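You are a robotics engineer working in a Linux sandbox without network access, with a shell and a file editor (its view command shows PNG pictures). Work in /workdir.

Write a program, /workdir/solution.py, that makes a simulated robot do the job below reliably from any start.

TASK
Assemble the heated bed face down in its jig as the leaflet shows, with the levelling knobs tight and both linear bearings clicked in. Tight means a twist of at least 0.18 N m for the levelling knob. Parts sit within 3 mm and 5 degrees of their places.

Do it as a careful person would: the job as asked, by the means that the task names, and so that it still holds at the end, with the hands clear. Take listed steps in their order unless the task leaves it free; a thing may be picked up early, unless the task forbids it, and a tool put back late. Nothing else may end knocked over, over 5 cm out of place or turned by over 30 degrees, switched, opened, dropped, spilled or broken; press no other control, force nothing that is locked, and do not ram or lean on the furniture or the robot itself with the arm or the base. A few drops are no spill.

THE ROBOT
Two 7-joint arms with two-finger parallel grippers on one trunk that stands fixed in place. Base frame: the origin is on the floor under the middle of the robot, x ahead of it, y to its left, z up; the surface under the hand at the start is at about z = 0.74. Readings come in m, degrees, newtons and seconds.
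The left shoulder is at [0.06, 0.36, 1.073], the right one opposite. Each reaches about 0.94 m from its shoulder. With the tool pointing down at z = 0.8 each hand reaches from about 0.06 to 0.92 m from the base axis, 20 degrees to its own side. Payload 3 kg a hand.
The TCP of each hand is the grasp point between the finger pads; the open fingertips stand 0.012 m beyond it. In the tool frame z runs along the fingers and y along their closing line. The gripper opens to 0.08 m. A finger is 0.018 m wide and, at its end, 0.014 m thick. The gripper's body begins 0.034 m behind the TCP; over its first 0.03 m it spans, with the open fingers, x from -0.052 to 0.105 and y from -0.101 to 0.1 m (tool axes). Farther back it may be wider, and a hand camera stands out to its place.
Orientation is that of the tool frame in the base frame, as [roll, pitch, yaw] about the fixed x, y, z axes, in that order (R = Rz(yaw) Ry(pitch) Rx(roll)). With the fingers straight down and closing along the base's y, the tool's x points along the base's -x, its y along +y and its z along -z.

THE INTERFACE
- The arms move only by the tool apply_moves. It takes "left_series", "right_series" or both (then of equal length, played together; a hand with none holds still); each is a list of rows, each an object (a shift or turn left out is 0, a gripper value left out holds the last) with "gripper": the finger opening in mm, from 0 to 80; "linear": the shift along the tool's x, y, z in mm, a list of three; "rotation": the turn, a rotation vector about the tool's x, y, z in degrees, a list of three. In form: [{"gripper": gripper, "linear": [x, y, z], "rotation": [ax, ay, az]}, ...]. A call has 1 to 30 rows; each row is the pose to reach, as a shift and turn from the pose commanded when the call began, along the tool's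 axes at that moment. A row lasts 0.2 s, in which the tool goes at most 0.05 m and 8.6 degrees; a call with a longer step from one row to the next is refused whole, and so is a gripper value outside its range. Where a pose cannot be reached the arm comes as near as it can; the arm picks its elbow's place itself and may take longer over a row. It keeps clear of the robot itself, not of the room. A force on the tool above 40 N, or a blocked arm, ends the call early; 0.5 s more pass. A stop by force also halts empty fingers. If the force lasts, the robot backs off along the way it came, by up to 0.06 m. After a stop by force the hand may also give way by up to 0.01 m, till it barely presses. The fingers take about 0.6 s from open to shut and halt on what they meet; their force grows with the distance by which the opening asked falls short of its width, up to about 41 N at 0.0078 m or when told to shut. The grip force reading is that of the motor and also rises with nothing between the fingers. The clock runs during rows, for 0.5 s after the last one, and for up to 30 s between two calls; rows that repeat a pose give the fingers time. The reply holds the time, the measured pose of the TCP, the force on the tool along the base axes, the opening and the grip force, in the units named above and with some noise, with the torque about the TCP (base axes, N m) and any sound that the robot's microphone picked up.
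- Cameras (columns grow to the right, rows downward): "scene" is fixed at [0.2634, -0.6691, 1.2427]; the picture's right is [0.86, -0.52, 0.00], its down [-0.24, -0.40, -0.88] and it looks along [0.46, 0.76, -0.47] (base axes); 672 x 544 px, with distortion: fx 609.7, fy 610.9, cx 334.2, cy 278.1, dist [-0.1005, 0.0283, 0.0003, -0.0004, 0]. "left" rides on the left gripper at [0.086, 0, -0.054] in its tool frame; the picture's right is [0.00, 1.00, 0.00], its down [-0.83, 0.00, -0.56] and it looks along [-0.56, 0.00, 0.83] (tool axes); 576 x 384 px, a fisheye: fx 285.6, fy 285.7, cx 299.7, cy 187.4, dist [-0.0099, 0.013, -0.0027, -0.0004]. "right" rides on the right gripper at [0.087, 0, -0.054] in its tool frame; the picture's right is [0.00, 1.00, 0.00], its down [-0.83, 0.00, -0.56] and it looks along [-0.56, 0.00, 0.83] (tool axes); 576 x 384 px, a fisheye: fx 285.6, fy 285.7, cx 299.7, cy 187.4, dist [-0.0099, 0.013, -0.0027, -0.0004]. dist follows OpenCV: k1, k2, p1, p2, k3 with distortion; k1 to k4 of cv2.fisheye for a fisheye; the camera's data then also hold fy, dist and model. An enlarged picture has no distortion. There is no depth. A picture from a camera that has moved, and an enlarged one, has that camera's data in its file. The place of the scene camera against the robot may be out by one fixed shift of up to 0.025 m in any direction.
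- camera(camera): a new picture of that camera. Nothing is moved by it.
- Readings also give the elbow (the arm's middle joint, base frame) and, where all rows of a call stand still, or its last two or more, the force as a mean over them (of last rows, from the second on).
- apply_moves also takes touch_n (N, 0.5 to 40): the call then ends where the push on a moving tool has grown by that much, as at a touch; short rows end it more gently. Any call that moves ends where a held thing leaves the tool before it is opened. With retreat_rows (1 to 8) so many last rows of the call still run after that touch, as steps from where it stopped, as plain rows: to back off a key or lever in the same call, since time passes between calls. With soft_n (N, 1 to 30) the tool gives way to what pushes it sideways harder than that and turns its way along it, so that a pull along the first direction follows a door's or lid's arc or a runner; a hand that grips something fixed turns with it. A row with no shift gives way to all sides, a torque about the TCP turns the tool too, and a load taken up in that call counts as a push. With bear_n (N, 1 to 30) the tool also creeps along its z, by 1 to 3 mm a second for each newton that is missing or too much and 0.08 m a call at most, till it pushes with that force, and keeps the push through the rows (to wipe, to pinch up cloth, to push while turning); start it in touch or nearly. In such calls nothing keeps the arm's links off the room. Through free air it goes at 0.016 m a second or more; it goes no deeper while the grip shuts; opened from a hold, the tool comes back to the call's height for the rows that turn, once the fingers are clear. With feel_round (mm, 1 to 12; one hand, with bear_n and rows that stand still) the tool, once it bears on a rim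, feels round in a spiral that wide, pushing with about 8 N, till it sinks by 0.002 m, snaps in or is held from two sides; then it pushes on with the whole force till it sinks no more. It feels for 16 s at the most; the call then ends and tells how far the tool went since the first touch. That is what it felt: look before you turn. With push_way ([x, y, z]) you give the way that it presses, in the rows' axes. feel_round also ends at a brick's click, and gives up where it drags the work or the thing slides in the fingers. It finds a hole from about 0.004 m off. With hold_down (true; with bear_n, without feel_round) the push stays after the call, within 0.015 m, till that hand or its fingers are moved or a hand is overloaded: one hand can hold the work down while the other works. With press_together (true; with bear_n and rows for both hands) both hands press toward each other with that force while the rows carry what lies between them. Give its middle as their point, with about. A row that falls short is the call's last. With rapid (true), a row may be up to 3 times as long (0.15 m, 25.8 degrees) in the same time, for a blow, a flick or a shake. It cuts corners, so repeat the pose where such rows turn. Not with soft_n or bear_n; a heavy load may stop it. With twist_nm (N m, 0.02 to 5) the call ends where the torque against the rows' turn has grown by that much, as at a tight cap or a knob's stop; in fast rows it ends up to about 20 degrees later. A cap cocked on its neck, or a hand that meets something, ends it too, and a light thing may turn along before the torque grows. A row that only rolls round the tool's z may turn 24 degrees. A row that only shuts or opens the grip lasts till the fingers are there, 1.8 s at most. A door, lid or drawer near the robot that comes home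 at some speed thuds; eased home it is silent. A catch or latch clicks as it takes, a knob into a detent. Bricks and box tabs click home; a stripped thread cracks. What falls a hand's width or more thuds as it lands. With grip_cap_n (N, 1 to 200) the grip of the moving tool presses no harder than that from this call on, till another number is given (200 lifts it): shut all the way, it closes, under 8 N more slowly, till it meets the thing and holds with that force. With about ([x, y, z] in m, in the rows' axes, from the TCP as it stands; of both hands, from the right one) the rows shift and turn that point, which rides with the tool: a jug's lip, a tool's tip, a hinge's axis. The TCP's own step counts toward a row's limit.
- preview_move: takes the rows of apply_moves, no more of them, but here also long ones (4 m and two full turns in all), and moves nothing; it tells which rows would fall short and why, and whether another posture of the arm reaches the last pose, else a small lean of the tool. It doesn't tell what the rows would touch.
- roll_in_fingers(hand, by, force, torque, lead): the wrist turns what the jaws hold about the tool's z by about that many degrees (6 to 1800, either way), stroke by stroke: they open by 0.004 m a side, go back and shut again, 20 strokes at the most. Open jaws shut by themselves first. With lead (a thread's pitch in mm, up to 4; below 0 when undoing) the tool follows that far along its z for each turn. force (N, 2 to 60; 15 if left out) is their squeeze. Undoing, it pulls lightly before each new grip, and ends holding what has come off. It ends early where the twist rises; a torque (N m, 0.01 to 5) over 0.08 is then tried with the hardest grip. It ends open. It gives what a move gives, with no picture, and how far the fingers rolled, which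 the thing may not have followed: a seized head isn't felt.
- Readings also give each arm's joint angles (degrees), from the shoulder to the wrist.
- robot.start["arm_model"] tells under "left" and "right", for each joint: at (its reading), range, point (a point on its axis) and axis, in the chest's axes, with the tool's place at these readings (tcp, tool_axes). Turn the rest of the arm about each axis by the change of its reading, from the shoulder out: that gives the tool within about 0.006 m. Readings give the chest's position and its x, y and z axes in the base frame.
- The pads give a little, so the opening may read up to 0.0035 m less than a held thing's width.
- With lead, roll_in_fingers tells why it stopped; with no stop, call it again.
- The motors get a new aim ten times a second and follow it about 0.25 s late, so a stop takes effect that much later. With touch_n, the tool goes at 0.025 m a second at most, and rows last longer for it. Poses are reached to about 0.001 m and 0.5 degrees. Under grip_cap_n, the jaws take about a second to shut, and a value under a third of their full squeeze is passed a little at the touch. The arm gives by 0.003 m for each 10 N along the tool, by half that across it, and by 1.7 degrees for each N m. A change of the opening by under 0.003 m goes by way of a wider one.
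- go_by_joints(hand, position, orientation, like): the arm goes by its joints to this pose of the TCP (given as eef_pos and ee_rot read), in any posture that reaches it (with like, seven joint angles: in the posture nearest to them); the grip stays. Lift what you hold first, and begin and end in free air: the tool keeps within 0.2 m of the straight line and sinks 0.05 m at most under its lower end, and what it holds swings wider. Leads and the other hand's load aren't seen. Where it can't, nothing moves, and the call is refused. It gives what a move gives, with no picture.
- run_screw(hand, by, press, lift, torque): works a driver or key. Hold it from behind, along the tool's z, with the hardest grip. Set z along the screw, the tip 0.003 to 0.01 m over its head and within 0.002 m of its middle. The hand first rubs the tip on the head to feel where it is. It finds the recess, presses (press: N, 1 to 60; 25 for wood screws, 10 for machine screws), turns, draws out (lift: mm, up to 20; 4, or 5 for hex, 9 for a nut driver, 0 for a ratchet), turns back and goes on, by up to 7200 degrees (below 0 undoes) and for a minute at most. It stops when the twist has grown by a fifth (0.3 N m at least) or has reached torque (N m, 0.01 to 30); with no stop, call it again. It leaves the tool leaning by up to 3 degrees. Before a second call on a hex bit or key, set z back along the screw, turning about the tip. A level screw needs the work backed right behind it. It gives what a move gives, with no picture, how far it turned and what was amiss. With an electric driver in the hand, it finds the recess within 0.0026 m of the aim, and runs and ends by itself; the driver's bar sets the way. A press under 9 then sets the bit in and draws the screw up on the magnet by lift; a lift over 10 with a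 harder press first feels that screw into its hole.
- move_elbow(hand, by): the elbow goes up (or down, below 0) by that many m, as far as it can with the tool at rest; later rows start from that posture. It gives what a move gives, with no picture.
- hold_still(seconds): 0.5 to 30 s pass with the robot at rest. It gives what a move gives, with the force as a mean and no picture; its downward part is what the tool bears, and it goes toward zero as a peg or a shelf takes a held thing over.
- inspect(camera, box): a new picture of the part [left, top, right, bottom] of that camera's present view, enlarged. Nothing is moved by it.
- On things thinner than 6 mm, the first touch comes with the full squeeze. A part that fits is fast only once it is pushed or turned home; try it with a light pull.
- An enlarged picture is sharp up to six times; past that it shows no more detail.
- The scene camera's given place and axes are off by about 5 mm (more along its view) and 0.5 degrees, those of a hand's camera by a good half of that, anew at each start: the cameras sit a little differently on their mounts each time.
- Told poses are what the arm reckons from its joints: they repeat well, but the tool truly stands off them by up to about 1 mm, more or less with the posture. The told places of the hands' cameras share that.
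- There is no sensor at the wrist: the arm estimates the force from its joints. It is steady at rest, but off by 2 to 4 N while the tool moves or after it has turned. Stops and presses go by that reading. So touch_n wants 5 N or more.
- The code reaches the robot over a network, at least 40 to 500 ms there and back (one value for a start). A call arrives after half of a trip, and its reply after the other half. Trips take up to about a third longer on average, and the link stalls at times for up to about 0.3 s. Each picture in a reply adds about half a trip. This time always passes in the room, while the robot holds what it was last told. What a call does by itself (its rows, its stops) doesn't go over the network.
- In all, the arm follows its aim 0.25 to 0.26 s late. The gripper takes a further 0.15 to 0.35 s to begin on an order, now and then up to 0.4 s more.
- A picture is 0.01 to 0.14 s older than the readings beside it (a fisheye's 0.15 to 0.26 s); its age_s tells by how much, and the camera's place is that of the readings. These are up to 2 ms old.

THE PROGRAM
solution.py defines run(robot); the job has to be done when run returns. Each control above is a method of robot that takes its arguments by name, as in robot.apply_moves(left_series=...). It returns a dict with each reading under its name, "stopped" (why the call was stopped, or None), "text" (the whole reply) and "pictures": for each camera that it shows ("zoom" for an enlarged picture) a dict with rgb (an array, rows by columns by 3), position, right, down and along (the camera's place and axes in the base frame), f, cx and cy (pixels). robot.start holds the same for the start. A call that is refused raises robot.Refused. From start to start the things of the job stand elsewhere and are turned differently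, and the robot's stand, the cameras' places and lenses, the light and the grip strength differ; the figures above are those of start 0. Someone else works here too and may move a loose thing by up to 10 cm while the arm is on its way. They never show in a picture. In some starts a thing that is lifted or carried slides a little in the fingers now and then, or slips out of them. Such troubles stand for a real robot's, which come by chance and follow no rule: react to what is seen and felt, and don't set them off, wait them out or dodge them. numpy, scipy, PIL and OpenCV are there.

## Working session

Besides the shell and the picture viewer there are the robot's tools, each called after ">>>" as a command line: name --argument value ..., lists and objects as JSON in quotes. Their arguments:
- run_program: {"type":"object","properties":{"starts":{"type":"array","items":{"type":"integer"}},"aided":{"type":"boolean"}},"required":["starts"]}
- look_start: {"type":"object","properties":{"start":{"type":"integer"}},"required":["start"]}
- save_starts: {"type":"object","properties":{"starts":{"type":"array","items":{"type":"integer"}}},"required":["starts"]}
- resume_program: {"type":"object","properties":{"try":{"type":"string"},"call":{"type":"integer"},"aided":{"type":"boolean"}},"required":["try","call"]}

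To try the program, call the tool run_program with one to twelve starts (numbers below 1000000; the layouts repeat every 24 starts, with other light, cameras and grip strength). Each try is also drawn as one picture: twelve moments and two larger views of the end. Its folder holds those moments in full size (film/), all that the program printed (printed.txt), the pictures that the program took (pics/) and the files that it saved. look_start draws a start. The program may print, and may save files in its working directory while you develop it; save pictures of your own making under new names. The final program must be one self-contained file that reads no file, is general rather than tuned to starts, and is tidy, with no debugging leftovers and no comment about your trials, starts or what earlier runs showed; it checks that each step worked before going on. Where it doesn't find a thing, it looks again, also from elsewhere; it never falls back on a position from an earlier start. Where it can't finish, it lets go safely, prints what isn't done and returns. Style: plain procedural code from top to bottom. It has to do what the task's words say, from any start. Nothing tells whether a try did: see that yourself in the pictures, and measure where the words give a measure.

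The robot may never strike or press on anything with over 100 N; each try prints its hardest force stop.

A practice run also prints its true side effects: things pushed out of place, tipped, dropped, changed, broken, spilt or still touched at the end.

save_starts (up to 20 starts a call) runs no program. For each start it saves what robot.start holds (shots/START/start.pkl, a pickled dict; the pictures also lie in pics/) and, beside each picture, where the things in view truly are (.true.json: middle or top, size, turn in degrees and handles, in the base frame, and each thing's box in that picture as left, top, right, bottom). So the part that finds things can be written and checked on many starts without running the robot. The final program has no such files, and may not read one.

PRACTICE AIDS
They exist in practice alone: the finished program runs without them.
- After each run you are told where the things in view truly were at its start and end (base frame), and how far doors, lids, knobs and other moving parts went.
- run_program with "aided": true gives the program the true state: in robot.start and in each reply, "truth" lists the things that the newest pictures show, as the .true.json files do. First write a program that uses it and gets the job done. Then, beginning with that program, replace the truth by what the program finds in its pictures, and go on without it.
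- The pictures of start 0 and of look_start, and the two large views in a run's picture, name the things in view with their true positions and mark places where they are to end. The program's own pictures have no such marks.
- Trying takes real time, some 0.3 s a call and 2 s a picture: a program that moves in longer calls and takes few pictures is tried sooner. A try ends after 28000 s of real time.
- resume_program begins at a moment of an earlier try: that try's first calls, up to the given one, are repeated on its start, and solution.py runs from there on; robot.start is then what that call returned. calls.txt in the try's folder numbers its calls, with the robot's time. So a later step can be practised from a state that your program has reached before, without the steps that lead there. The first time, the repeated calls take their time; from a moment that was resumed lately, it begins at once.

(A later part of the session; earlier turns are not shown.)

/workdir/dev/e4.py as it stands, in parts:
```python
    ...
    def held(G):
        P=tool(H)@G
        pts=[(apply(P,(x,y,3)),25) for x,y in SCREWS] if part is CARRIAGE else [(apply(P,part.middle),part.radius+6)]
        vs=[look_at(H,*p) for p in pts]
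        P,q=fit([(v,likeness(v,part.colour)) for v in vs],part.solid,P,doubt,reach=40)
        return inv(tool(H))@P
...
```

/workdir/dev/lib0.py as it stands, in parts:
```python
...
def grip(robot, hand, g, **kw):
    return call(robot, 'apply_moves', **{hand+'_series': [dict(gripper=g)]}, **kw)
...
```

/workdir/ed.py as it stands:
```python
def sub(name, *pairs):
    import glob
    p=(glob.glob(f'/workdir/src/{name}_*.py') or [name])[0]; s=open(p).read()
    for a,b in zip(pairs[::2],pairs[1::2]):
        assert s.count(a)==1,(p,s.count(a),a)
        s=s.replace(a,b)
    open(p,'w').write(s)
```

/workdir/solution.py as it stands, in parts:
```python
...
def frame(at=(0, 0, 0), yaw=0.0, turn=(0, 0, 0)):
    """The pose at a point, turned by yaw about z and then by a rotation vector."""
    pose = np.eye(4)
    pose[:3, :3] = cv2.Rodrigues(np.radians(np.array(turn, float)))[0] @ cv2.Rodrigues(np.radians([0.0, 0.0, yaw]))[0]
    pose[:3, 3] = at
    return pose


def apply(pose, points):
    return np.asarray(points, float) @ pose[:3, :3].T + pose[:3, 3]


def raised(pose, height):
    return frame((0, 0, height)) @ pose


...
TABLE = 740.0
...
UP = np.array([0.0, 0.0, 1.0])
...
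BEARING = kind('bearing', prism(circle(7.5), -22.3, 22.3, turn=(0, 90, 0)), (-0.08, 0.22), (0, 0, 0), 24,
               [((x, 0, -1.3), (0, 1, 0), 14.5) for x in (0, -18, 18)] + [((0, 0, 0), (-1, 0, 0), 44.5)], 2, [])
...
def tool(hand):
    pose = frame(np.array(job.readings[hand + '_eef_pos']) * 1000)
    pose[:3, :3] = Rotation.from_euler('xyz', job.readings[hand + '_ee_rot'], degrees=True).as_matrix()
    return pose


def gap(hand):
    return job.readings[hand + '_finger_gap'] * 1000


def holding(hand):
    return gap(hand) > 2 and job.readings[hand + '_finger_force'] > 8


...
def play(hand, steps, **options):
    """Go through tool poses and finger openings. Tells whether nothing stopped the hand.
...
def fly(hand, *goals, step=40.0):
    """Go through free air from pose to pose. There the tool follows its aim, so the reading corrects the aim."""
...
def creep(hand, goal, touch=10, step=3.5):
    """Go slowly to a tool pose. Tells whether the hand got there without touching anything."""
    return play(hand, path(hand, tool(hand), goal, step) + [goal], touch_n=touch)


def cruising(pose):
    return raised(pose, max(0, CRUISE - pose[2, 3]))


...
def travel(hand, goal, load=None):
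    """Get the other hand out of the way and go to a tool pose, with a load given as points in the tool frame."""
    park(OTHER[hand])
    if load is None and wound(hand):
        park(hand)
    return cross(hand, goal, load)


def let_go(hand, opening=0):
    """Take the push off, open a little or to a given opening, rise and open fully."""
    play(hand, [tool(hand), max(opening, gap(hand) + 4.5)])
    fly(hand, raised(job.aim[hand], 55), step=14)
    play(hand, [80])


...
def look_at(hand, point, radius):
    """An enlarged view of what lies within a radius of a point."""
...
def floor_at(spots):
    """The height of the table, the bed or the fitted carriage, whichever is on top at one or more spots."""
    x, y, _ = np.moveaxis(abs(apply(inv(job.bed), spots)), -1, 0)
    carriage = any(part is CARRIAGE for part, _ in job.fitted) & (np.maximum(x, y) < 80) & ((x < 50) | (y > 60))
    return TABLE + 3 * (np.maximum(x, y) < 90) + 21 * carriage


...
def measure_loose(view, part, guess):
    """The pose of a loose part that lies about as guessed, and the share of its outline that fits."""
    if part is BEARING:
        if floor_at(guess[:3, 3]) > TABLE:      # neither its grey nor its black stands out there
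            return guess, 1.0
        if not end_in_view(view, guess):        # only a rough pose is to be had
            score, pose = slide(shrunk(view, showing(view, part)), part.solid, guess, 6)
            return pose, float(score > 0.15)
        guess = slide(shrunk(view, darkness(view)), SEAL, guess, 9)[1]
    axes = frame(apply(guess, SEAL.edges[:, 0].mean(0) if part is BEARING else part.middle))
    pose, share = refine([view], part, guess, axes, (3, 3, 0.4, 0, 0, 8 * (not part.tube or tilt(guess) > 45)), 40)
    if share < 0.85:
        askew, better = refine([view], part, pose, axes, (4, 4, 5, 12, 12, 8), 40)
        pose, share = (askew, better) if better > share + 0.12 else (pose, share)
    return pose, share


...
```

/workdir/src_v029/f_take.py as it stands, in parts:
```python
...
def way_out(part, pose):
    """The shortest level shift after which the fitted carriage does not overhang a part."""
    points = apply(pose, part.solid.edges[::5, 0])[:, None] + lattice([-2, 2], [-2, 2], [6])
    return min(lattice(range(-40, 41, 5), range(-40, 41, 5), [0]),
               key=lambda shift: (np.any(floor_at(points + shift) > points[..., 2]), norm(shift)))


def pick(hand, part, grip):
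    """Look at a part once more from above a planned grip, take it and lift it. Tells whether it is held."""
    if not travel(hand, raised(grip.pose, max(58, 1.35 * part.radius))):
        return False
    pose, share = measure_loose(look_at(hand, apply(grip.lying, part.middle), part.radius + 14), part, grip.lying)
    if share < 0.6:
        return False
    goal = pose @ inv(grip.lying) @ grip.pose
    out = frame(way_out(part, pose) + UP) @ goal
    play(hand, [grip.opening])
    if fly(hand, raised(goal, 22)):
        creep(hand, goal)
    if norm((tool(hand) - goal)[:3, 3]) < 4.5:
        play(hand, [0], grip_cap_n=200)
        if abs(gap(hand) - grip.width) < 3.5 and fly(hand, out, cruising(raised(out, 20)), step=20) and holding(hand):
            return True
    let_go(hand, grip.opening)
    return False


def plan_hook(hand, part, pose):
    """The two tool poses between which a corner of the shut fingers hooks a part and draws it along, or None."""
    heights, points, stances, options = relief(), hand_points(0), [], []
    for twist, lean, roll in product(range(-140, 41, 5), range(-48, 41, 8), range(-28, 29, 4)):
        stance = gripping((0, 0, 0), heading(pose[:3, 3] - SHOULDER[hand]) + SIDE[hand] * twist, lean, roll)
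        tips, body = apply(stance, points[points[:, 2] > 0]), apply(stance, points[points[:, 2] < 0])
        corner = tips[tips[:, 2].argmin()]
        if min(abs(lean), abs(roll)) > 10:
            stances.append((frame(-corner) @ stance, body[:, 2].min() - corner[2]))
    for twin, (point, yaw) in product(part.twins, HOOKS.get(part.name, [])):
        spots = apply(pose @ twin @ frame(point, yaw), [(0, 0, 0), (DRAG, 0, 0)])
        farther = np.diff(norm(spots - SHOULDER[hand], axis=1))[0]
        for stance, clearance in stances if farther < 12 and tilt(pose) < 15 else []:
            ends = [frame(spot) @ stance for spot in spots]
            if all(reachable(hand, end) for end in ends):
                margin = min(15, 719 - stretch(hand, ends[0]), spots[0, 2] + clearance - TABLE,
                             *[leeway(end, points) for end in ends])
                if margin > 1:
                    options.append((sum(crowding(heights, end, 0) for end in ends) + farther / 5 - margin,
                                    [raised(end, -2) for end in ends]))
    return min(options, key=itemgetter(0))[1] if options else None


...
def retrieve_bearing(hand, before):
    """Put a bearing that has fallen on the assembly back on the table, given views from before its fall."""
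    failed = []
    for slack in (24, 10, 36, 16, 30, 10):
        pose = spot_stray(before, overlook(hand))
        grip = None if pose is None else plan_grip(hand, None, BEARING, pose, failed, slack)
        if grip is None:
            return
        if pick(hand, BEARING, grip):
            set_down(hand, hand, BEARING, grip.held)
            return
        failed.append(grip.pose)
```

>>> run_program --starts '[108,109,112,113,114,115,116,117,118,119,28]' --aided true

```text
start 108: the program ran to its end; ended at 1772 s after 1065 calls; force stops 0; side effects: none; picture: runs/029_start108/film.png
truly, at the start (base frame, m): cable guide middle [0.767, -0.076, 0.747], turned 126.0 degrees; short silicone spacer middle [0.473, 0.007, 0.747], turned 79.0 degrees; silicone spacer middle [0.789, 0.042, 0.749], turned -109.0 degrees; silicone spacer middle [0.689, -0.063, 0.749], turned -128.0 degrees; silicone spacer middle [0.55, -0.225, 0.749], turned 50.0 degrees; bed carriage middle [0.443, 0.241, 0.749], turned -1.0 degrees; linear bearing middle [0.641, -0.066, 0.747], turned -121.0 degrees; linear bearing middle [0.518, -0.278, 0.747], turned 56.0 degrees; levelling knob middle [0.518, -0.056, 0.747], turned -51.0 degrees; levelling knob middle [0.644, -0.185, 0.747], turned 76.0 degrees; levelling knob middle [0.924, -0.245, 0.747], turned 73.0 degrees; levelling knob middle [0.902, 0.311, 0.747], turned -123.0 degrees; heated bed middle [0.655, 0.09, 0.758], turned -90.0 degrees; pinned planet carrier middle [0.58, -0.395, 0.755], turned -70.0 degrees; bare stepper motor middle [0.57, -0.505, 0.771], turned -86.0 degrees; ring gear housing middle [0.707, -0.469, 0.751], turned -78.0 degrees
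truly, at the end (base frame, m): cable guide middle [0.731, 0.033, 0.75], turned -91.0 degrees; short silicone spacer middle [0.726, 0.02, 0.753], turned 89.0 degrees; silicone spacer middle [0.586, 0.02, 0.752], turned 161.0 degrees; silicone spacer middle [0.726, 0.159, 0.752], turned -109.0 degrees; silicone spacer middle [0.585, 0.16, 0.752], turned 108.0 degrees; bed carriage middle [0.656, 0.089, 0.77], turned -90.0 degrees; linear bearing middle [0.619, 0.09, 0.775], turned -90.0 degrees; linear bearing middle [0.693, 0.089, 0.774], turned -90.0 degrees; levelling knob middle [0.725, 0.019, 0.77], turned -158.0 degrees; levelling knob middle [0.726, 0.159, 0.77], turned 68.0 degrees; levelling knob middle [0.585, 0.02, 0.77], turned 58.0 degrees; levelling knob middle [0.586, 0.16, 0.77], turned 137.0 degrees; bare stepper motor middle [0.57, -0.505, 0.771], turned -86.0 degrees; pinned planet carrier middle [0.58, -0.395, 0.755], turned -70.0 degrees; ring gear housing middle [0.707, -0.469, 0.751], turned -78.0 degrees; bearing bridge middle [0.727, -0.807, 0.758], turned -98.0 degrees
The heated bed is assembled.

start 109: the program ran to its end; ended at 1575 s after 939 calls; force stops 0; side effects: none; picture: runs/029_start109/film.png
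truly, at the start (base frame, m): cable guide middle [0.445, 0.073, 0.747], turned 152.0 degrees; short silicone spacer middle [0.387, -0.149, 0.747], turned 22.0 degrees; silicone spacer middle [0.524, -0.139, 0.749], turned -51.0 degrees; silicone spacer middle [0.777, -0.001, 0.749], turned 95.0 degrees; silicone spacer middle [0.731, -0.077, 0.749], turned 104.0 degrees; bed carriage middle [0.704, 0.477, 0.749], turned -71.0 degrees; linear bearing middle [0.687, -0.013, 0.747], turned 111.0 degrees; linear bearing middle [0.594, -0.164, 0.747], turned 60.0 degrees; levelling knob middle [0.584, -0.009, 0.747], turned -75.0 degrees; levelling knob middle [0.81, -0.193, 0.747], turned 93.0 degrees; levelling knob middle [0.711, -0.215, 0.747], turned 121.0 degrees; levelling knob middle [0.568, 0.331, 0.747], turned 91.0 degrees; heated bed middle [0.655, 0.14, 0.758], turned -90.0 degrees; pinned planet carrier middle [0.58, -0.345, 0.755], turned -70.0 degrees; leaflet middle [0.913, 0.101, 0.873], turned -88.0 degrees; bare stepper motor middle [0.57, -0.455, 0.771], turned -86.0 degrees
truly, at the end (base frame, m): cable guide middle [0.73, 0.084, 0.75], turned -91.0 degrees; short silicone spacer middle [0.724, 0.07, 0.753], turned 91.0 degrees; silicone spacer middle [0.726, 0.21, 0.752], turned 13.0 degrees; silicone spacer middle [0.584, 0.071, 0.752], turned 179.0 degrees; silicone spacer middle [0.585, 0.21, 0.752], turned 147.0 degrees; bed carriage middle [0.655, 0.141, 0.77], turned -90.0 degrees; linear bearing middle [0.664, 0.046, 0.76], turned 89.0 degrees; linear bearing middle [0.692, 0.14, 0.774], turned -91.0 degrees; levelling knob middle [0.725, 0.21, 0.77], turned -157.0 degrees; levelling knob middle [0.585, 0.071, 0.77], turned 51.0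 degrees; levelling knob middle [0.585, 0.211, 0.77], turned 96.0 degrees; levelling knob middle [0.725, 0.07, 0.77], turned -16.0 degrees; bare stepper motor middle [0.57, -0.455, 0.771], turned -86.0 degrees; pinned planet carrier middle [0.58, -0.345, 0.755], turned -70.0 degrees; ring gear housing middle [0.707, -0.418, 0.751], turned -78.0 degrees; bearing bridge middle [0.728, -0.756, 0.758], turned -98.0 degrees
FAIL 11 bearing no bearing could be found and taken
The heated bed is assembled.

start 112: the program ran to its end; ended at 1733 s after 827 calls; force stops 0; side effects: none; picture: runs/029_start112/film.png
truly, at the start (base frame, m): cable guide middle [0.662, -0.177, 0.747], turned 168.0 degrees; short silicone spacer middle [0.565, -0.056, 0.747], turned -146.0 degrees; silicone spacer middle [0.576, 0.201, 0.749], turned 15.0 degrees; silicone spacer middle [0.58, -0.14, 0.749], turned 46.0 degrees; silicone spacer middle [0.516, 0.058, 0.749], turned -178.0 degrees; bed carriage middle [0.587, 0.443, 0.749], turned 17.0 degrees; linear bearing middle [0.767, -0.015, 0.747], turned 166.0 degrees; linear bearing middle [0.836, -0.003, 0.747], turned 75.0 degrees; levelling knob middle [0.8, -0.166, 0.747], turned 17.0 degrees; levelling knob middle [0.515, -0.175, 0.747], turned 142.0 degrees; levelling knob middle [0.644, -0.062, 0.747], turned -30.0 degrees; levelling knob middle [0.514, 0.134, 0.747], turned 102.0 degrees; pinned planet carrier middle [0.63, -0.295, 0.755], turned -70.0 degrees; bare stepper motor middle [0.62, -0.405, 0.771], turned -86.0 degrees; heated bed middle [0.705, 0.19, 0.758], turned -90.0 degrees; ring gear housing middle [0.757, -0.369, 0.751], turned -78.0 degrees
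truly, at the end (base frame, m): cable guide middle [0.78, 0.134, 0.75], turned -89.0 degrees; short silicone spacer middle [0.774, 0.12, 0.753], turned -127.0 degrees; silicone spacer middle [0.775, 0.259, 0.752], turned 54.0 degrees; silicone spacer middle [0.634, 0.121, 0.752], turned 70.0 degrees; silicone spacer middle [0.635, 0.26, 0.752], turned -149.0 degrees; bed carriage middle [0.705, 0.19, 0.77], turned -90.0 degrees; linear bearing middle [0.742, 0.19, 0.774], turned 90.0 degrees; linear bearing middle [0.668, 0.191, 0.775], turned 90.0 degrees; levelling knob middle [0.634, 0.12, 0.77], turned -45.0 degrees; levelling knob middle [0.775, 0.26, 0.77], turned 103.0 degrees; levelling knob middle [0.635, 0.26, 0.77], turned -93.0 degrees; levelling knob middle [0.774, 0.12, 0.77], turned 9.0 degrees; bare stepper motor middle [0.62, -0.405, 0.771], turned -86.0 degrees; pinned planet carrier middle [0.63, -0.295, 0.755], turned -70.0 degrees; ring gear housing middle [0.757, -0.369, 0.751], turned -78.0 degrees; bearing bridge middle [0.777, -0.707, 0.758], turned -98.0 degrees
The heated bed is assembled.

start 113: the program ran to its end; ended at 1585 s after 948 calls; force stops 0; side effects: hb slider1 on the floor; picture: runs/029_start113/film.png
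truly, at the start (base frame, m): cable guide middle [0.719, 0.045, 0.747], turned -27.0 degrees; short silicone spacer middle [0.695, -0.005, 0.747], turned -72.0 degrees; silicone spacer middle [0.596, -0.189, 0.749], turned 11.0 degrees; silicone spacer middle [0.472, 0.192, 0.749], turned 70.0 degrees; silicone spacer middle [0.75, -0.014, 0.749], turned -69.0 degrees; bed carriage middle [0.658, 0.426, 0.749], turned -108.0 degrees; linear bearing middle [0.433, 0.084, 0.747], turned 48.0 degrees; linear bearing middle [0.426, 0.005, 0.747], turned 130.0 degrees; levelling knob middle [0.55, 0.019, 0.747], turned -18.0 degrees; levelling knob middle [0.5, 0.106, 0.747], turned -120.0 degrees; levelling knob middle [0.423, -0.157, 0.747], turned -178.0 degrees; levelling knob middle [0.875, 0.432, 0.747], turned 77.0 degrees; pinned planet carrier middle [0.58, -0.295, 0.755], turned -70.0 degrees; heated bed middle [0.655, 0.19, 0.758], turned -90.0 degrees; bare stepper motor middle [0.57, -0.405, 0.771], turned -86.0 degrees
truly, at the end (base frame, m): cable guide middle [0.73, 0.134, 0.75], turned -90.0 degrees; short silicone spacer middle [0.725, 0.12, 0.753], turned -9.0 degrees; silicone spacer middle [0.586, 0.261, 0.752], turned 33.0 degrees; silicone spacer middle [0.725, 0.26, 0.752], turned 120.0 degrees; silicone spacer middle [0.585, 0.121, 0.752], turned 11.0 degrees; bed carriage middle [0.655, 0.19, 0.77], turned -90.0 degrees; linear bearing middle [0.692, 0.19, 0.774], turned -90.0 degrees; levelling knob middle [0.725, 0.26, 0.77], turned -42.0 degrees; levelling knob middle [0.725, 0.12, 0.77], turned 150.0 degrees; levelling knob middle [0.585, 0.261, 0.77], turned 142.0 degrees; levelling knob middle [0.585, 0.121, 0.77], turned -17.0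 degrees; bare stepper motor middle [0.57, -0.405, 0.771], turned -86.0 degrees; pinned planet carrier middle [0.58, -0.295, 0.755], turned -70.0 degrees; bearing bridge middle [0.728, -0.706, 0.758], turned -98.0 degrees; ring gear housing middle [0.707, -0.368, 0.751], turned -78.0 degrees; leaflet middle [0.899, -0.54, 0.873], turned -90.0 degrees
FAIL 11 bearing no bearing could be found and taken
The heated bed is assembled.

start 114: the program ran to its end; ended at 1844 s after 962 calls; force stops 0; side effects: none; picture: runs/029_start114/film.png
truly, at the start (base frame, m): cable guide middle [0.46, -0.067, 0.747], turned 82.0 degrees; short silicone spacer middle [0.666, -0.18, 0.747], turned 112.0 degrees; silicone spacer middle [0.441, -0.191, 0.749], turned 116.0 degrees; silicone spacer middle [0.646, -0.042, 0.749], turned -96.0 degrees; silicone spacer middle [0.654, -0.24, 0.749], turned -104.0 degrees; bed carriage middle [0.451, 0.368, 0.749], turned 135.0 degrees; linear bearing middle [0.899, -0.115, 0.747], turned 10.0 degrees; linear bearing middle [0.593, -0.085, 0.747], turned -9.0 degrees; levelling knob middle [0.49, 0.047, 0.747], turned 32.0 degrees; levelling knob middle [0.564, -0.155, 0.747], turned 3.0 degrees; levelling knob middle [0.818, -0.171, 0.747], turned 144.0 degrees; levelling knob middle [0.631, 0.282, 0.747], turned 135.0 degrees; heated bed middle [0.655, 0.14, 0.758], turned -90.0 degrees; pinned planet carrier middle [0.58, -0.345, 0.755], turned -70.0 degrees; leaflet middle [0.884, 0.144, 0.873], turned -94.0 degrees; ring gear housing middle [0.707, -0.418, 0.751], turned -78.0 degrees
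truly, at the end (base frame, m): cable guide middle [0.73, 0.084, 0.75], turned -89.0 degrees; short silicone spacer middle [0.725, 0.07, 0.753], turned -119.0 degrees; silicone spacer middle [0.725, 0.21, 0.752], turned -164.0 degrees; silicone spacer middle [0.585, 0.211, 0.752], turned -61.0 degrees; silicone spacer middle [0.584, 0.071, 0.752], turned -70.0 degrees; bed carriage middle [0.655, 0.141, 0.77], turned 90.0 degrees; linear bearing middle [0.618, 0.141, 0.775], turned -90.0 degrees; linear bearing middle [0.692, 0.14, 0.774], turned -90.0 degrees; levelling knob middle [0.725, 0.07, 0.77], turned 3.0 degrees; levelling knob middle [0.585, 0.211, 0.77], turned -71.0 degrees; levelling knob middle [0.585, 0.071, 0.77], turned 107.0 degrees; levelling knob middle [0.725, 0.21, 0.77], turned 105.0 degrees; bare stepper motor middle [0.57, -0.455, 0.771], turned -86.0 degrees; pinned planet carrier middle [0.58, -0.345, 0.755], turned -70.0 degrees; ring gear housing middle [0.707, -0.418, 0.751], turned -78.0 degrees; bearing bridge middle [0.728, -0.756, 0.758], turned -98.0 degrees
The heated bed is assembled.

start 115: the program ran to its end; ended at 1274 s after 717 calls; force stops 0; side effects: none; picture: runs/029_start115/film.png
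truly, at the start (base frame, m): cable guide middle [0.657, 0.016, 0.747], turned 28.0 degrees; short silicone spacer middle [0.688, -0.042, 0.747], turned -79.0 degrees; silicone spacer middle [0.654, -0.122, 0.749], turned -60.0 degrees; silicone spacer middle [0.506, -0.064, 0.749], turned 102.0 degrees; silicone spacer middle [0.447, -0.012, 0.749], turned 111.0 degrees; bed carriage middle [0.449, 0.444, 0.749], turned 113.0 degrees; linear bearing middle [0.563, -0.133, 0.747], turned -100.0 degrees; linear bearing middle [0.594, 0.04, 0.747], turned 106.0 degrees; levelling knob middle [0.465, 0.085, 0.747], turned -35.0 degrees; levelling knob middle [0.485, 0.152, 0.747], turned -171.0 degrees; levelling knob middle [0.5, 0.004, 0.747], turned -124.0 degrees; levelling knob middle [0.712, 0.486, 0.747], turned 121.0 degrees; heated bed middle [0.655, 0.19, 0.758], turned -90.0 degrees; pinned planet carrier middle [0.58, -0.295, 0.755], turned -70.0 degrees; ring gear housing middle [0.707, -0.368, 0.751], turned -78.0 degrees; bare stepper motor middle [0.57, -0.405, 0.771], turned -86.0 degrees
truly, at the end (base frame, m): cable guide middle [0.73, 0.133, 0.75], turned -90.0 degrees; short silicone spacer middle [0.724, 0.12, 0.753], turned -70.0 degrees; silicone spacer middle [0.585, 0.121, 0.752], turned -41.0 degrees; silicone spacer middle [0.585, 0.26, 0.752], turned 137.0 degrees; silicone spacer middle [0.725, 0.259, 0.752], turned 145.0 degrees; bed carriage middle [0.655, 0.19, 0.77], turned 90.0 degrees; linear bearing middle [0.618, 0.191, 0.775], turned -91.0 degrees; linear bearing middle [0.692, 0.19, 0.774], turned 90.0 degrees; levelling knob middle [0.725, 0.26, 0.77], turned -72.0 degrees; levelling knob middle [0.725, 0.12, 0.77],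 turned 94.0 degrees; levelling knob middle [0.585, 0.26, 0.77], turned 174.0 degrees; levelling knob middle [0.585, 0.12, 0.77], turned 12.0 degrees; bare stepper motor middle [0.57, -0.405, 0.771], turned -86.0 degrees; pinned planet carrier middle [0.58, -0.295, 0.755], turned -70.0 degrees; bearing bridge middle [0.728, -0.706, 0.758], turned -98.0 degrees; ring gear housing middle [0.707, -0.368, 0.751], turned -78.0 degrees
The heated bed is assembled.

start 116: the program ran to its end; ended at 1491 s after 802 calls; force stops 0; side effects: none; picture: runs/029_start116/film.png
truly, at the start (base frame, m): cable guide middle [0.636, -0.015, 0.747], turned -80.0 degrees; short silicone spacer middle [0.777, 0.143, 0.747], turned 173.0 degrees; silicone spacer middle [0.584, -0.107, 0.749], turned -111.0 degrees; silicone spacer middle [0.43, 0.038, 0.749], turned -60.0 degrees; silicone spacer middle [0.746, -0.079, 0.749], turned -35.0 degrees; bed carriage middle [0.533, 0.379, 0.749], turned -36.0 degrees; linear bearing middle [0.515, -0.066, 0.747], turned -88.0 degrees; linear bearing middle [0.59, -0.191, 0.747], turned -92.0 degrees; levelling knob middle [0.916, -0.178, 0.747], turned 127.0 degrees; levelling knob middle [0.574, -0.023, 0.747], turned 67.0 degrees; levelling knob middle [0.437, -0.163, 0.747], turned 159.0 degrees; levelling knob middle [0.704, 0.294, 0.747], turned 0.0 degrees; pinned planet carrier middle [0.58, -0.345, 0.755], turned -70.0 degrees; heated bed middle [0.655, 0.14, 0.758], turned -90.0 degrees; bare stepper motor middle [0.57, -0.455, 0.771], turned -86.0 degrees; ring gear housing middle [0.707, -0.419, 0.751], turned -78.0 degrees
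truly, at the end (base frame, m): cable guide middle [0.73, 0.084, 0.75], turned -90.0 degrees; short silicone spacer middle [0.725, 0.07, 0.753], turned 102.0 degrees; silicone spacer middle [0.585, 0.21, 0.752], turned -76.0 degrees; silicone spacer middle [0.725, 0.209, 0.752], turned -26.0 degrees; silicone spacer middle [0.585, 0.071, 0.752], turned 64.0 degrees; bed carriage middle [0.655, 0.14, 0.77], turned -91.0 degrees; linear bearing middle [0.692, 0.14, 0.774], turned 89.0 degrees; linear bearing middle [0.618, 0.141, 0.775], turned 90.0 degrees; levelling knob middle [0.585, 0.07, 0.77], turned 78.0 degrees; levelling knob middle [0.725, 0.07, 0.77], turned -21.0 degrees; levelling knob middle [0.725, 0.21, 0.77], turned 144.0 degrees; levelling knob middle [0.585, 0.21, 0.77], turned -87.0 degrees; bare stepper motor middle [0.57, -0.455, 0.771], turned -86.0 degrees; pinned planet carrier middle [0.58, -0.345, 0.755], turned -70.0 degrees; ring gear housing middle [0.707, -0.419, 0.751], turned -78.0 degrees; bearing bridge middle [0.727, -0.757, 0.758], turned -98.0 degrees
The heated bed is assembled.

start 117: the program ran to its end; ended at 1569 s after 900 calls; force stops 0; side effects: none; picture: runs/029_start117/film.png
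truly, at the start (base frame, m): cable guide middle [0.841, -0.318, 0.747], turned -85.0 degrees; short silicone spacer middle [0.562, 0.018, 0.747], turned 148.0 degrees; silicone spacer middle [0.725, -0.275, 0.749], turned -58.0 degrees; silicone spacer middle [0.679, -0.093, 0.749], turned 38.0 degrees; silicone spacer middle [0.437, 0.041, 0.749], turned -51.0 degrees; bed carriage middle [0.639, 0.432, 0.749], turned -8.0 degrees; linear bearing middle [0.483, -0.084, 0.747], turned 80.0 degrees; linear bearing middle [0.696, -0.04, 0.747], turned -25.0 degrees; levelling knob middle [0.798, -0.083, 0.747], turned -1.0 degrees; levelling knob middle [0.825, 0.223, 0.747], turned -128.0 degrees; levelling knob middle [0.608, -0.124, 0.747], turned -158.0 degrees; levelling knob middle [0.825, 0.38, 0.747], turned -143.0 degrees; heated bed middle [0.705, 0.09, 0.758], turned -90.0 degrees; pinned planet carrier middle [0.63, -0.395, 0.755], turned -70.0 degrees
truly, at the end (base frame, m): cable guide middle [0.781, 0.033, 0.75], turned -90.0 degrees; short silicone spacer middle [0.775, 0.02, 0.753], turned 149.0 degrees; silicone spacer middle [0.635, 0.019, 0.752], turned 2.0 degrees; silicone spacer middle [0.634, 0.159, 0.752], turned 46.0 degrees; silicone spacer middle [0.775, 0.16, 0.752], turned -21.0 degrees; bed carriage middle [0.706, 0.089, 0.77], turned -90.0 degrees; linear bearing middle [0.745, 0.04, 0.771], turned 88.0 degrees; linear bearing middle [0.743, 0.089, 0.774], turned -90.0 degrees; levelling knob middle [0.635, 0.019, 0.77], turned -47.0 degrees; levelling knob middle [0.635, 0.159, 0.77], turned 84.0 degrees; levelling knob middle [0.775, 0.019, 0.77], turned 95.0 degrees; levelling knob middle [0.775, 0.159, 0.77], turned 79.0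 degrees; bare stepper motor middle [0.62, -0.505, 0.771], turned -86.0 degrees; pinned planet carrier middle [0.63, -0.395, 0.755], turned -70.0 degrees; ring gear housing middle [0.757, -0.469, 0.751], turned -78.0 degrees; bearing bridge middle [0.777, -0.807, 0.758], turned -98.0 degrees
FAIL 11 bearing no bearing could be found and taken
The heated bed is assembled.

start 118: the program ran to its end; ended at 1340 s after 706 calls; force stops 0; side effects: none; picture: runs/029_start118/film.png
truly, at the start (base frame, m): cable guide middle [0.491, 0.077, 0.747], turned 108.0 degrees; short silicone spacer middle [0.733, -0.209, 0.747], turned 39.0 degrees; silicone spacer middle [0.738, -0.094, 0.749], turned 124.0 degrees; silicone spacer middle [0.559, -0.023, 0.749], turned -114.0 degrees; silicone spacer middle [0.445, -0.125, 0.749], turned -171.0 degrees; bed carriage middle [0.59, 0.401, 0.749], turned 179.0 degrees; linear bearing middle [0.403, -0.067, 0.747], turned -84.0 degrees; linear bearing middle [0.602, -0.111, 0.747], turned 95.0 degrees; levelling knob middle [0.669, -0.048, 0.747], turned -27.0 degrees; levelling knob middle [0.401, 0.041, 0.747], turned -26.0 degrees; levelling knob middle [0.741, -0.285, 0.747], turned -14.0 degrees; levelling knob middle [0.478, 0.198, 0.747], turned 132.0 degrees; heated bed middle [0.655, 0.14, 0.758], turned -90.0 degrees; pinned planet carrier middle [0.58, -0.345, 0.755], turned -70.0 degrees; bare stepper motor middle [0.57, -0.455, 0.771], turned -86.0 degrees; ring gear housing middle [0.707, -0.418, 0.751], turned -78.0 degrees
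truly, at the end (base frame, m): cable guide middle [0.73, 0.084, 0.75], turned -91.0 degrees; short silicone spacer middle [0.724, 0.07, 0.753], turned 54.0 degrees; silicone spacer middle [0.584, 0.07, 0.752], turned 163.0 degrees; silicone spacer middle [0.585, 0.21, 0.752], turned -84.0 degrees; silicone spacer middle [0.725, 0.21, 0.752], turned -153.0 degrees; bed carriage middle [0.655, 0.14, 0.77], turned 90.0 degrees; linear bearing middle [0.692, 0.14, 0.774], turned -90.0 degrees; linear bearing middle [0.618, 0.14, 0.775], turned 90.0 degrees; levelling knob middle [0.585, 0.21, 0.77], turned -84.0 degrees; levelling knob middle [0.725, 0.21, 0.77], turned -66.0 degrees; levelling knob middle [0.584, 0.07, 0.77], turned -98.0 degrees; levelling knob middle [0.724, 0.07, 0.77], turned 43.0 degrees; bare stepper motor middle [0.57, -0.455, 0.771], turned -86.0 degrees; pinned planet carrier middle [0.58, -0.345, 0.755], turned -70.0 degrees; ring gear housing middle [0.707, -0.418, 0.751], turned -78.0 degrees; bearing bridge middle [0.728, -0.756, 0.758], turned -98.0 degrees
The heated bed is assembled.

start 119: the program ran to its end; ended at 1425 s after 840 calls; force stops 0; side effects: none; picture: runs/029_start119/film.png
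truly, at the start (base frame, m): cable guide middle [0.737, -0.082, 0.747], turned 127.0 degrees; short silicone spacer middle [0.433, 0.038, 0.747], turned 11.0 degrees; silicone spacer middle [0.79, 0.124, 0.749], turned -179.0 degrees; silicone spacer middle [0.386, -0.142, 0.749], turned 153.0 degrees; silicone spacer middle [0.48, -0.066, 0.749], turned -100.0 degrees; bed carriage middle [0.509, 0.404, 0.749], turned 106.0 degrees; linear bearing middle [0.48, 0.106, 0.747], turned 133.0 degrees; linear bearing middle [0.681, -0.01, 0.747], turned 95.0 degrees; levelling knob middle [0.82, -0.139, 0.747], turned -14.0 degrees; levelling knob middle [0.597, -0.047, 0.747], turned -3.0 degrees; levelling knob middle [0.629, -0.179, 0.747], turned 44.0 degrees; levelling knob middle [0.773, 0.332, 0.747], turned 8.0 degrees; pinned planet carrier middle [0.58, -0.345, 0.755], turned -70.0 degrees; bare stepper motor middle [0.57, -0.455, 0.771], turned -86.0 degrees; ring gear housing middle [0.707, -0.418, 0.751], turned -78.0 degrees; heated bed middle [0.655, 0.14, 0.758], turned -90.0 degrees
truly, at the end (base frame, m): cable guide middle [0.731, 0.084, 0.75], turned -90.0 degrees; short silicone spacer middle [0.726, 0.07, 0.753], turned 45.0 degrees; silicone spacer middle [0.585, 0.07, 0.752], turned 111.0 degrees; silicone spacer middle [0.585, 0.21, 0.752], turned -157.0 degrees; silicone spacer middle [0.726, 0.21, 0.752], turned -68.0 degrees; bed carriage middle [0.655, 0.14, 0.77], turned 90.0 degrees; linear bearing middle [0.692, 0.14, 0.774], turned 90.0 degrees; linear bearing middle [0.618, 0.141, 0.775], turned 90.0 degrees; levelling knob middle [0.585, 0.21, 0.77], turned -89.0 degrees; levelling knob middle [0.725, 0.07, 0.77], turned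 -82.0 degrees; levelling knob middle [0.585, 0.07, 0.77], turned -33.0 degrees; levelling knob middle [0.725, 0.21, 0.77], turned -104.0 degrees; bare stepper motor middle [0.57, -0.455, 0.771], turned -86.0 degrees; pinned planet carrier middle [0.58, -0.345, 0.755], turned -70.0 degrees; ring gear housing middle [0.707, -0.418, 0.751], turned -78.0 degrees; bearing bridge middle [0.728, -0.756, 0.758], turned -98.0 degrees
The heated bed is assembled.

start 28: the program ran to its end; ended at 1675 s after 1021 calls; force stops 0; side effects: none; picture: runs/029_start28/film.png
truly, at the start (base frame, m): cable guide middle [0.915, -0.229, 0.747], turned 136.0 degrees; short silicone spacer middle [0.825, 0.053, 0.747], turned 20.0 degrees; silicone spacer middle [0.736, -0.158, 0.749], turned -169.0 degrees; silicone spacer middle [0.514, 0.05, 0.749], turned 44.0 degrees; silicone spacer middle [0.767, -0.344, 0.749], turned -99.0 degrees; bed carriage middle [0.575, 0.341, 0.749], turned 10.0 degrees; linear bearing middle [0.623, -0.058, 0.747], turned -157.0 degrees; linear bearing middle [0.517, -0.106, 0.747], turned 58.0 degrees; levelling knob middle [0.548, -0.252, 0.747], turned -164.0 degrees; levelling knob middle [0.641, -0.147, 0.747], turned -106.0 degrees; levelling knob middle [0.726, -0.079, 0.747], turned -86.0 degrees; levelling knob middle [0.776, 0.285, 0.747], turned -19.0 degrees; pinned planet carrier middle [0.63, -0.395, 0.755], turned -70.0 degrees; heated bed middle [0.705, 0.09, 0.758], turned -90.0 degrees; bare stepper motor middle [0.62, -0.505, 0.771], turned -86.0 degrees; ring gear housing middle [0.757, -0.468, 0.751], turned -78.0 degrees
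truly, at the end (base frame, m): cable guide middle [0.781, 0.035, 0.75], turned -89.0 degrees; short silicone spacer middle [0.775, 0.021, 0.753], turned -36.0 degrees; silicone spacer middle [0.634, 0.161, 0.752], turned -138.0 degrees; silicone spacer middle [0.775, 0.161, 0.752], turned 54.0 degrees; silicone spacer middle [0.635, 0.021, 0.752], turned -112.0 degrees; bed carriage middle [0.705, 0.09, 0.77], turned -90.0 degrees; linear bearing middle [0.742, 0.09, 0.774], turned -90.0 degrees; linear bearing middle [0.749, -0.005, 0.76], turned 102.0 degrees; levelling knob middle [0.635, 0.161, 0.77], turned 180.0 degrees; levelling knob middle [0.775, 0.161, 0.77], turned -158.0 degrees; levelling knob middle [0.635, 0.021, 0.77], turned -135.0 degrees; levelling knob middle [0.775, 0.021, 0.77], turned 145.0 degrees; bare stepper motor middle [0.62, -0.505, 0.771], turned -86.0 degrees; pinned planet carrier middle [0.63, -0.395, 0.755], turned -70.0 degrees; ring gear housing middle [0.757, -0.468, 0.751], turned -78.0 degrees; bearing bridge middle [0.778, -0.806, 0.758], turned -98.0 degrees
FAIL 11 bearing no bearing could be found and taken
The heated bed is assembled.
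```

```bash
cd /workdir; python3 an.py 029 | sed 's/\[[-0-9,]*\]//g; s/\([a-z][a-z]\)[0-9]*:/\1:/g; s/ s[hp]:\(.pd\)*.pi//g' | cut -c1-260; for s in 113 109 117; do echo "== $s"; grep "sight_bed<" runs/029_start$s/trace.txt | tail -1 | cut -c30-70; tac runs/029_start$s/trace.txt | sed '/DROP bearing/q' | tac | grep "DROP\|spot_stray\|plan_grip\|creep<pick\|pick<retr.*/[1-9]\|set_down(" | head -19 | sed 's/> plan_grip.*-> //; s/((.., ..), (.., ..))//; s/<retrieve_bearing<*[a-z_]*//; s/Tz=[^ ]* //; s/q=.*row//; s/ready.*//' | cut -c1-130; done
```

```text
28 | ca:.pd.P.pi ca:.pIdF.pi kn:.pi19 kn:.pi16 kn:.pd.pi17 kn:.pd.pi18 be:.p_v_FYPYPYPYPYPYP.pi be:.....S.x18S.....FAIL
108 | ca:.pd.p~i ca:.pi kn:.pi19 kn:.p!d.p~i16 kn:.pd.pi17 kn:.pd.pi25 be:.P.p_v_Fy.p!d.pd.p!IFYPYPYPYPYPYP.pi be:.pd.p_v_Fy.!P.x7pd.p~i!POPM
109 | ca:.pi ca:.pi kn:.pi17 kn:.pi18 kn:.pd.p~i16 kn:.pd.pi17 be:.p_v_FYpd.pi be:.p_v_FYPYPYPYPYPYP.x27S..FAIL
112 | ca:.pd.pi sh:.p~i ca:.pi kn:.pi17 kn:.pi17 kn:.pi18 kn:.pd.pi17 be:.pd.p_v_FYpd.pi be:.pd.p_v_FYPYPYPYPYPy.pi
113 | ca:.pd.pi sh:.p!IF.pd.pi ca:.pi kn:.pi18 kn:.pi17 kn:.pi17 kn:.pd.pi17 be:.p_v_FYpd.pi be:.p_v_Fy.x18S.x11FAIL
114 | ca:.pi ca:.pi kn:.pi42 kn:.pi42 kn:.pi23 kn:.pd.pi16 be:.p_v_FYpd.pi be:.GG.pd.p_v_!POPMM
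115 | ca:.pd.pi ca:.pi kn:.pi18 kn:.p~i16 kn:.pi18 kn:.pi18 be:.p_v_FYpd.pi be:.p_v_FYpd.pi
116 | ca:.p~i sp:.p~i sp:.pd.P.pi ca:.pi kn:.pi17 kn:.pi16 kn:.pi16 kn:.GG.pd.pi16 be:.p_v_Fy.p!d.pi be:.pd.p_v_FYpd.pi
117 | ca:.pd.pi sh:.P.p~i ca:.pi kn:.pi18 kn:.pi17 kn:.pi16 kn:.pd.pi17 be:.p_v_FYPYPY!PYPYPYP.pi be:.x12S.x17FAIL
118 | ca:.pi ca:.pi kn:.pi17 kn:.pi17 kn:.pi17 kn:.pd.pi16 be:.p_v_M be:.p_v_FYPYpd.pi
119 | ca:.pd.pi sh:.p!IF.pd.pi ca:.pi kn:.pi17 kn:.pi17 kn:.!P.pd.pi17 kn:.pd.pi17 be:.p_v_FYPYpd.pi be:.p_v_FYpd.pi
== 113
sure_bed at=[655.  190.1 739.5] d=[-0.1 -
  DROP bearing 79 [([0.692, 0.19, 0.774], -90.0, 45), ([0.421, 0.638, 0.008], 139.0, 155)]
  > spot_stray -> None
== 109
sure_bed at=[655.2 139.7 739.7] d=[ 0.2 -
  DROP bearing 91 [([0.664, 0.046, 0.76], 89.0, 43), ([0.692, 0.14, 0.774], -91.0, 13)]
  > spot_stray -> [664.   44.  750.5]y70t0
  pose=[657.8  27.1 756.2]y70t180 held=[18.   0.   5.7]y-180t180 opening=38.50 
  > spot_stray -> [664.   44.  747.5]y70t0
  pose=[663.2  41.8 755.4]y70t160 held=[-0.4  0.   8.2]y-180t160 opening=24.50 
  > spot_stray -> [664.   44.  750.5]y70t0
  pose=[657.   24.8 758.4]y70t160 held=[16.5  0.  14.4]y-180t160 opening=50.50 
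  > spot_stray -> [664.   44.  750.5]y70t0
  pose=[664.   44.  756.2]y70t180 held=[0.  0.  5.7]y-180t180 opening=30.50 
  > spot_stray -> [666.   46.  747.5]y70t0
  pose=[658.5  25.3 756. ]y70t145 held=[13.2  0.  19.6]y-180t145 opening=44.50 
  > spot_stray -> [666.   46.  747.5]y70t0
  pose=[659.8  29.1 753.2]y70t180 held=[18.  -0.   5.7]y-180t180 opening=24.50 
== 117
sure_bed at=[705.1  89.2 740.3] d=[-0.3  
  DROP bearing 86 [([0.746, 0.034, 0.771], 95.0, 54), ([0.696, -0.04, 0.747], -25.0, 0)]
  > spot_stray -> [742.   38.  771.5]y90t0
  pose=[742.   57.8 778.9]y90t165 held=[-17.2   0.   12.3]y-180t165 opening=38.50 
#607 1128 l creep<pick [742.4  58.1 779.3] F=[0 0 0] g=38.7/0 q=30,-64 
#608 1130 l pick [742.5  58.1 779.5] F=[1 0 1] g=21.0/43 q=31,-63 
  > spot_stray -> [742.   40.  771.5]y90t0
  pose=[742.   40.  777.2]y90t180 held=[0.  0.  5.7]y-180t180 opening=24.50 
#620 1151 l creep<pick [742.7  40.3 789.1] F=[2 0 0] g=24.8/0  7 (left hand): touch
  > spot_stray -> [742.   40.  771.5]y90t0
  pose=[740.5  40.  784.9]y90t168 held=[-0.  -1.4 13.4]y-180t168 opening=50.50 
#632 1172 l creep<pick [741.   40.3 785.1] F=[ 0  1 -2] g=50.0/0 q=15,-47 
#633 1173 l pick [740.7  40.1 790. ] F=[-1  0 -1] g=0.0/31  1 (left hand): the held thing left the tool
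  > spot_stray -> [744.   38.  771.5]y90t0
  pose=[744.   36.5 785.9]y180t168 held=[ 0.  -1.6 14.4]y-90t168 opening=60.50 
#645 1196 l creep<pick [743.8  37.  786.3] F=[ 1 -1 -3] g=60.0/0 q=-1,33 
#646 1198 l pick [744.3  29.5 792.8] F=[  2 -11   7] g=0.0/33 q=-0,33 
  > spot_stray -> [742.   40.  771.5]y90t0
  pose=[736.8  40.  779.7]y0t132 held=[-2.6  0.   9.4]y-90t132 opening=74.50 
#658 1220 l creep<pick [737.9  39.8 783.6] F=[ 1 -1  7] g=74.0/0 q=-9,-53 
```

```bash
cd /workdir && python3 - <<'E'
from ed import sub
s=open('src/f_take.py').read()
old=s[s.index('def pick('):s.index('def plan_hook')]
sub('f', old, '''def seize(hand, part, grip, pose):
    """Come down on a part that lies in a pose, grip it as planned and lift it. Tells whether it is held."""
    goal = pose @ inv(grip.lying) @ grip.pose
    out = frame(way_out(part, pose) + UP) @ goal
    play(hand, [grip.opening])
    if fly(hand, raised(goal, 22)):
        creep(hand, goal)
    if norm((tool(hand) - goal)[:3, 3]) < 4.5:
        play(hand, [0], grip_cap_n=200)
        if abs(gap(hand) - grip.width) < 3.5 and fly(hand, out, cruising(raised(out, 20)), step=20) and holding(hand):
            return True
    let_go(hand, grip.opening)
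    return False


def pick(hand, part, grip):
    """Look at a part once more from above a planned grip, since it may have been moved, and seize it."""
    if not travel(hand, raised(grip.pose, max(58, 1.35 * part.radius))):
        return False
    pose, share = measure_loose(look_at(hand, apply(grip.lying, part.middle), part.radius + 14), part, grip.lying)
    return share >= 0.6 and seize(hand, part, grip, pose)


''', "        if pick(hand, BEARING, grip):\n", "        if travel(hand, raised(grip.pose, 58)) and seize(hand, BEARING, grip, grip.lying):\n",
'"""Put a bearing that has fallen on the assembly back on the table, given views from before its fall."""',
'"""Move a bearing that has fallen on or against the assembly to a free spot, given views from before its fall."""')
sub('e', """        if floor_at(guess[:3, 3]) > TABLE:      # neither its grey nor its black stands out there
            return guess, 1.0
""", "")
E
./build.sh && awk 'length>120{print FILENAME": "FNR}' solution.py; python3 -m pyflakes solution.py 2>&1 | head; python3 - <<'E'
import re,ast
s=open('/workdir/solution.py').read(); t=ast.parse(s)
names=[n.name for n in t.body if isinstance(n,(ast.FunctionDef,ast.ClassDef))]+[x.id for n in t.body if isinstance(n,ast.Assign) for tg in n.targets for x in ast.walk(tg) if isinstance(x,ast.Name)]
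names+=[a.asname or a.name for n in t.body if isinstance(n,(ast.Import,ast.ImportFrom)) for a in n.names]
print([n for n in names if len(re.findall(r'\b'+n+r'\b',s))<2])
for f in ast.walk(t):
    if isinstance(f,ast.FunctionDef):
        loads={x.id for x in ast.walk(f) if isinstance(x,ast.Name) and isinstance(x.ctx,ast.Load)}
        st={x.id for x in ast.walk(f) if isinstance(x,ast.Name) and isinstance(x.ctx,ast.Store)}|{a.arg for a in f.args.args}
        if st-loads-{'_'}: print(f.name,st-loads)
E
grep -n "== call" runs/029_start28/trace.txt | sed -n 6,7p; awk '/== call.*carriage/{f=1} f' runs/029_start28/trace.txt | grep -v "let_go" | sed -n 14,30p | cut -c1-190; echo; awk '/== call.*short/{f=1} f' runs/029_start119/trace.txt | grep -m1 -B4 -A3 "left the tool" | cut -c1-190;  awk '/== call.*short/{f=1} f' runs/029_start113/trace.txt | grep -m1 -B2 -A1 "left the tool" | cut -c1-190
```

```text
python3.13: No module named pyflakes
[]
292:== call 251 (carriage, [ 0.  0. 21.]y-90t0)
371:== call 334 (knob, [ 70. -70.  24.]y0t0)
#264 360 l creep<pick<take [575.8 341.7 757.5] F=[-1  2  2] Tz=-0.01 g=23.8/0 q=20,34 
#265 361 l pick<take<bring [574.9 341.4 757.4] F=[0 2 1] Tz=0.0 g=13.8/35 q=20,35 
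#266 362 l fly<pick<take [574.5 341.8 811.2] F=[ 0  0 -3] Tz=0.12 g=13.8/36 q=26,30 
  > pick(left, carriage, pose=[575.3 341.3 757.3]y-170t180 held=[ 0. -0. 17.]y-180t180 opening=24 ready=True) -> True
#267 366 l fly<cross<travel [705.8  89.5 812.2] F=[0 4 4] Tz=0.15 g=13.8/36 q=40,-45 
  fit82 pic104 refine<measure_held at=[706.  89. 795.] d=[-0.5  0.1  0.2 -0.2  0.1  0. ] q=0.70
  fit83 pic104 refine<measure_held at=[706.  89. 795.] d=[-0.5  0.   0.2 -0.2  0.1  0. ] q=0.71
  > insert(left, carriage, [ 0. -0. 17.]y-180t180, [706.   89.7 761.9]y-90t0) -> False
#272 368 l fly<bring<fit_part [706.1  90.  821.9] F=[1 3 3] Tz=0.35 g=13.8/36 q=42,-45 
  fit84 pic108 refine<measure_held at=[706.2  89.5 804.7] d=[-0.6 -0.   0.2 -0.2  0.1  0. ] q=0.81
  > plan_set_down(left, left, carriage, [-0.5  0.  17.2]y-180t180) -> [460.  160.  757.5]y105t180
#277 371 l fly<cross<travel [460.  160.3 811.9] F=[2 2 4] Tz=0.1 g=13.8/36 q=47,-18 
  > plan_set_down(left, left, carriage, [-0.5  0.  17.2]y-180t180) -> [460.   60.  757.5]y90t180
#279 373 l fly<cross<travel [459.7  59.6 812.4] F=[2 4 4] Tz=0.27 g=13.8/36 q=48,-21 
  > plan_set_down(left, left, carriage, [-0.5  0.  17.2]y-180t180) -> [620.  400.  757.5]y135t180
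#281 376 l fly<cross<travel [620.2 401.2 811.4] F=[-1  1  3] Tz=0.26 g=13.8/36 q=35,-26 
#283 383 l creep<put_down<set_down [619.9 401.  757.5] F=[ 1  2 -1] Tz=-0.06 g=13.8/36 q=30,-22 !! stopped in row 30 (left hand): touch

#93 120 l creep<pick<take [432.9  37.3 753.7] F=[0 1 0] Tz=0.18 g=26.0/0 q=25,-20 
#94 121 l pick<take<bring [432.9  37.4 753.8] F=[-1  1  0] Tz=0.17 g=15.0/44 q=25,-21 
#95 123 l fly<pick<take [432.2  37.4 811.9] F=[0 2 2] Tz=0.05 g=15.0/44 q=34,-27 
  > pick(left, short spacer, pose=[432.8  37.9 754.3]y90t180 held=[ 0.  0. 15.]y180t180 opening=26 ready=True) -> True
#96 125 l fly<cross<travel [628.4  57.6 811.6] F=[2 0 3] Tz=0.0 g=0.0/34 q=27,-36 !! stopped in row 8 (left hand): the held thing left the tool
  > insert(left, short spacer, [ 0.  0. 15.]y180t180, [723.7  69.3 745. ]y-75t0) -> False
#97 126 l let_go<bring<fit_part [626.2  58.3 811.9] F=[0 1 2] Tz=0.03 g=4.0/0 q=27,-36 
#98 128 l fly<let_go<bring [626.3  58.5 867.1] F=[0 2 0] Tz=-0.02 g=4.0/0 q=30,-38 
#94 118 l fly<pick<take [695.5  -6.1 812.6] F=[ 0  0 -1] Tz=0.0 g=14.9/43 q=19,-40 
  > pick(left, short spacer, pose=[695.4  -5.8 754.4]y100t180 held=[ 0. -0. 15.]y180t180 opening=26 ready=True) -> True
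#95 120 l fly<cross<travel [722.8 112.7 811.7] F=[0 1 0] Tz=-0.03 g=0.0/33 q=10,-7 !! stopped in row 10 (left hand): the held thing left the tool
  > insert(left, short spacer, [ 0. -0. 15.]y180t180, [724.7 120.3 745.8]y-30t0) -> False
```

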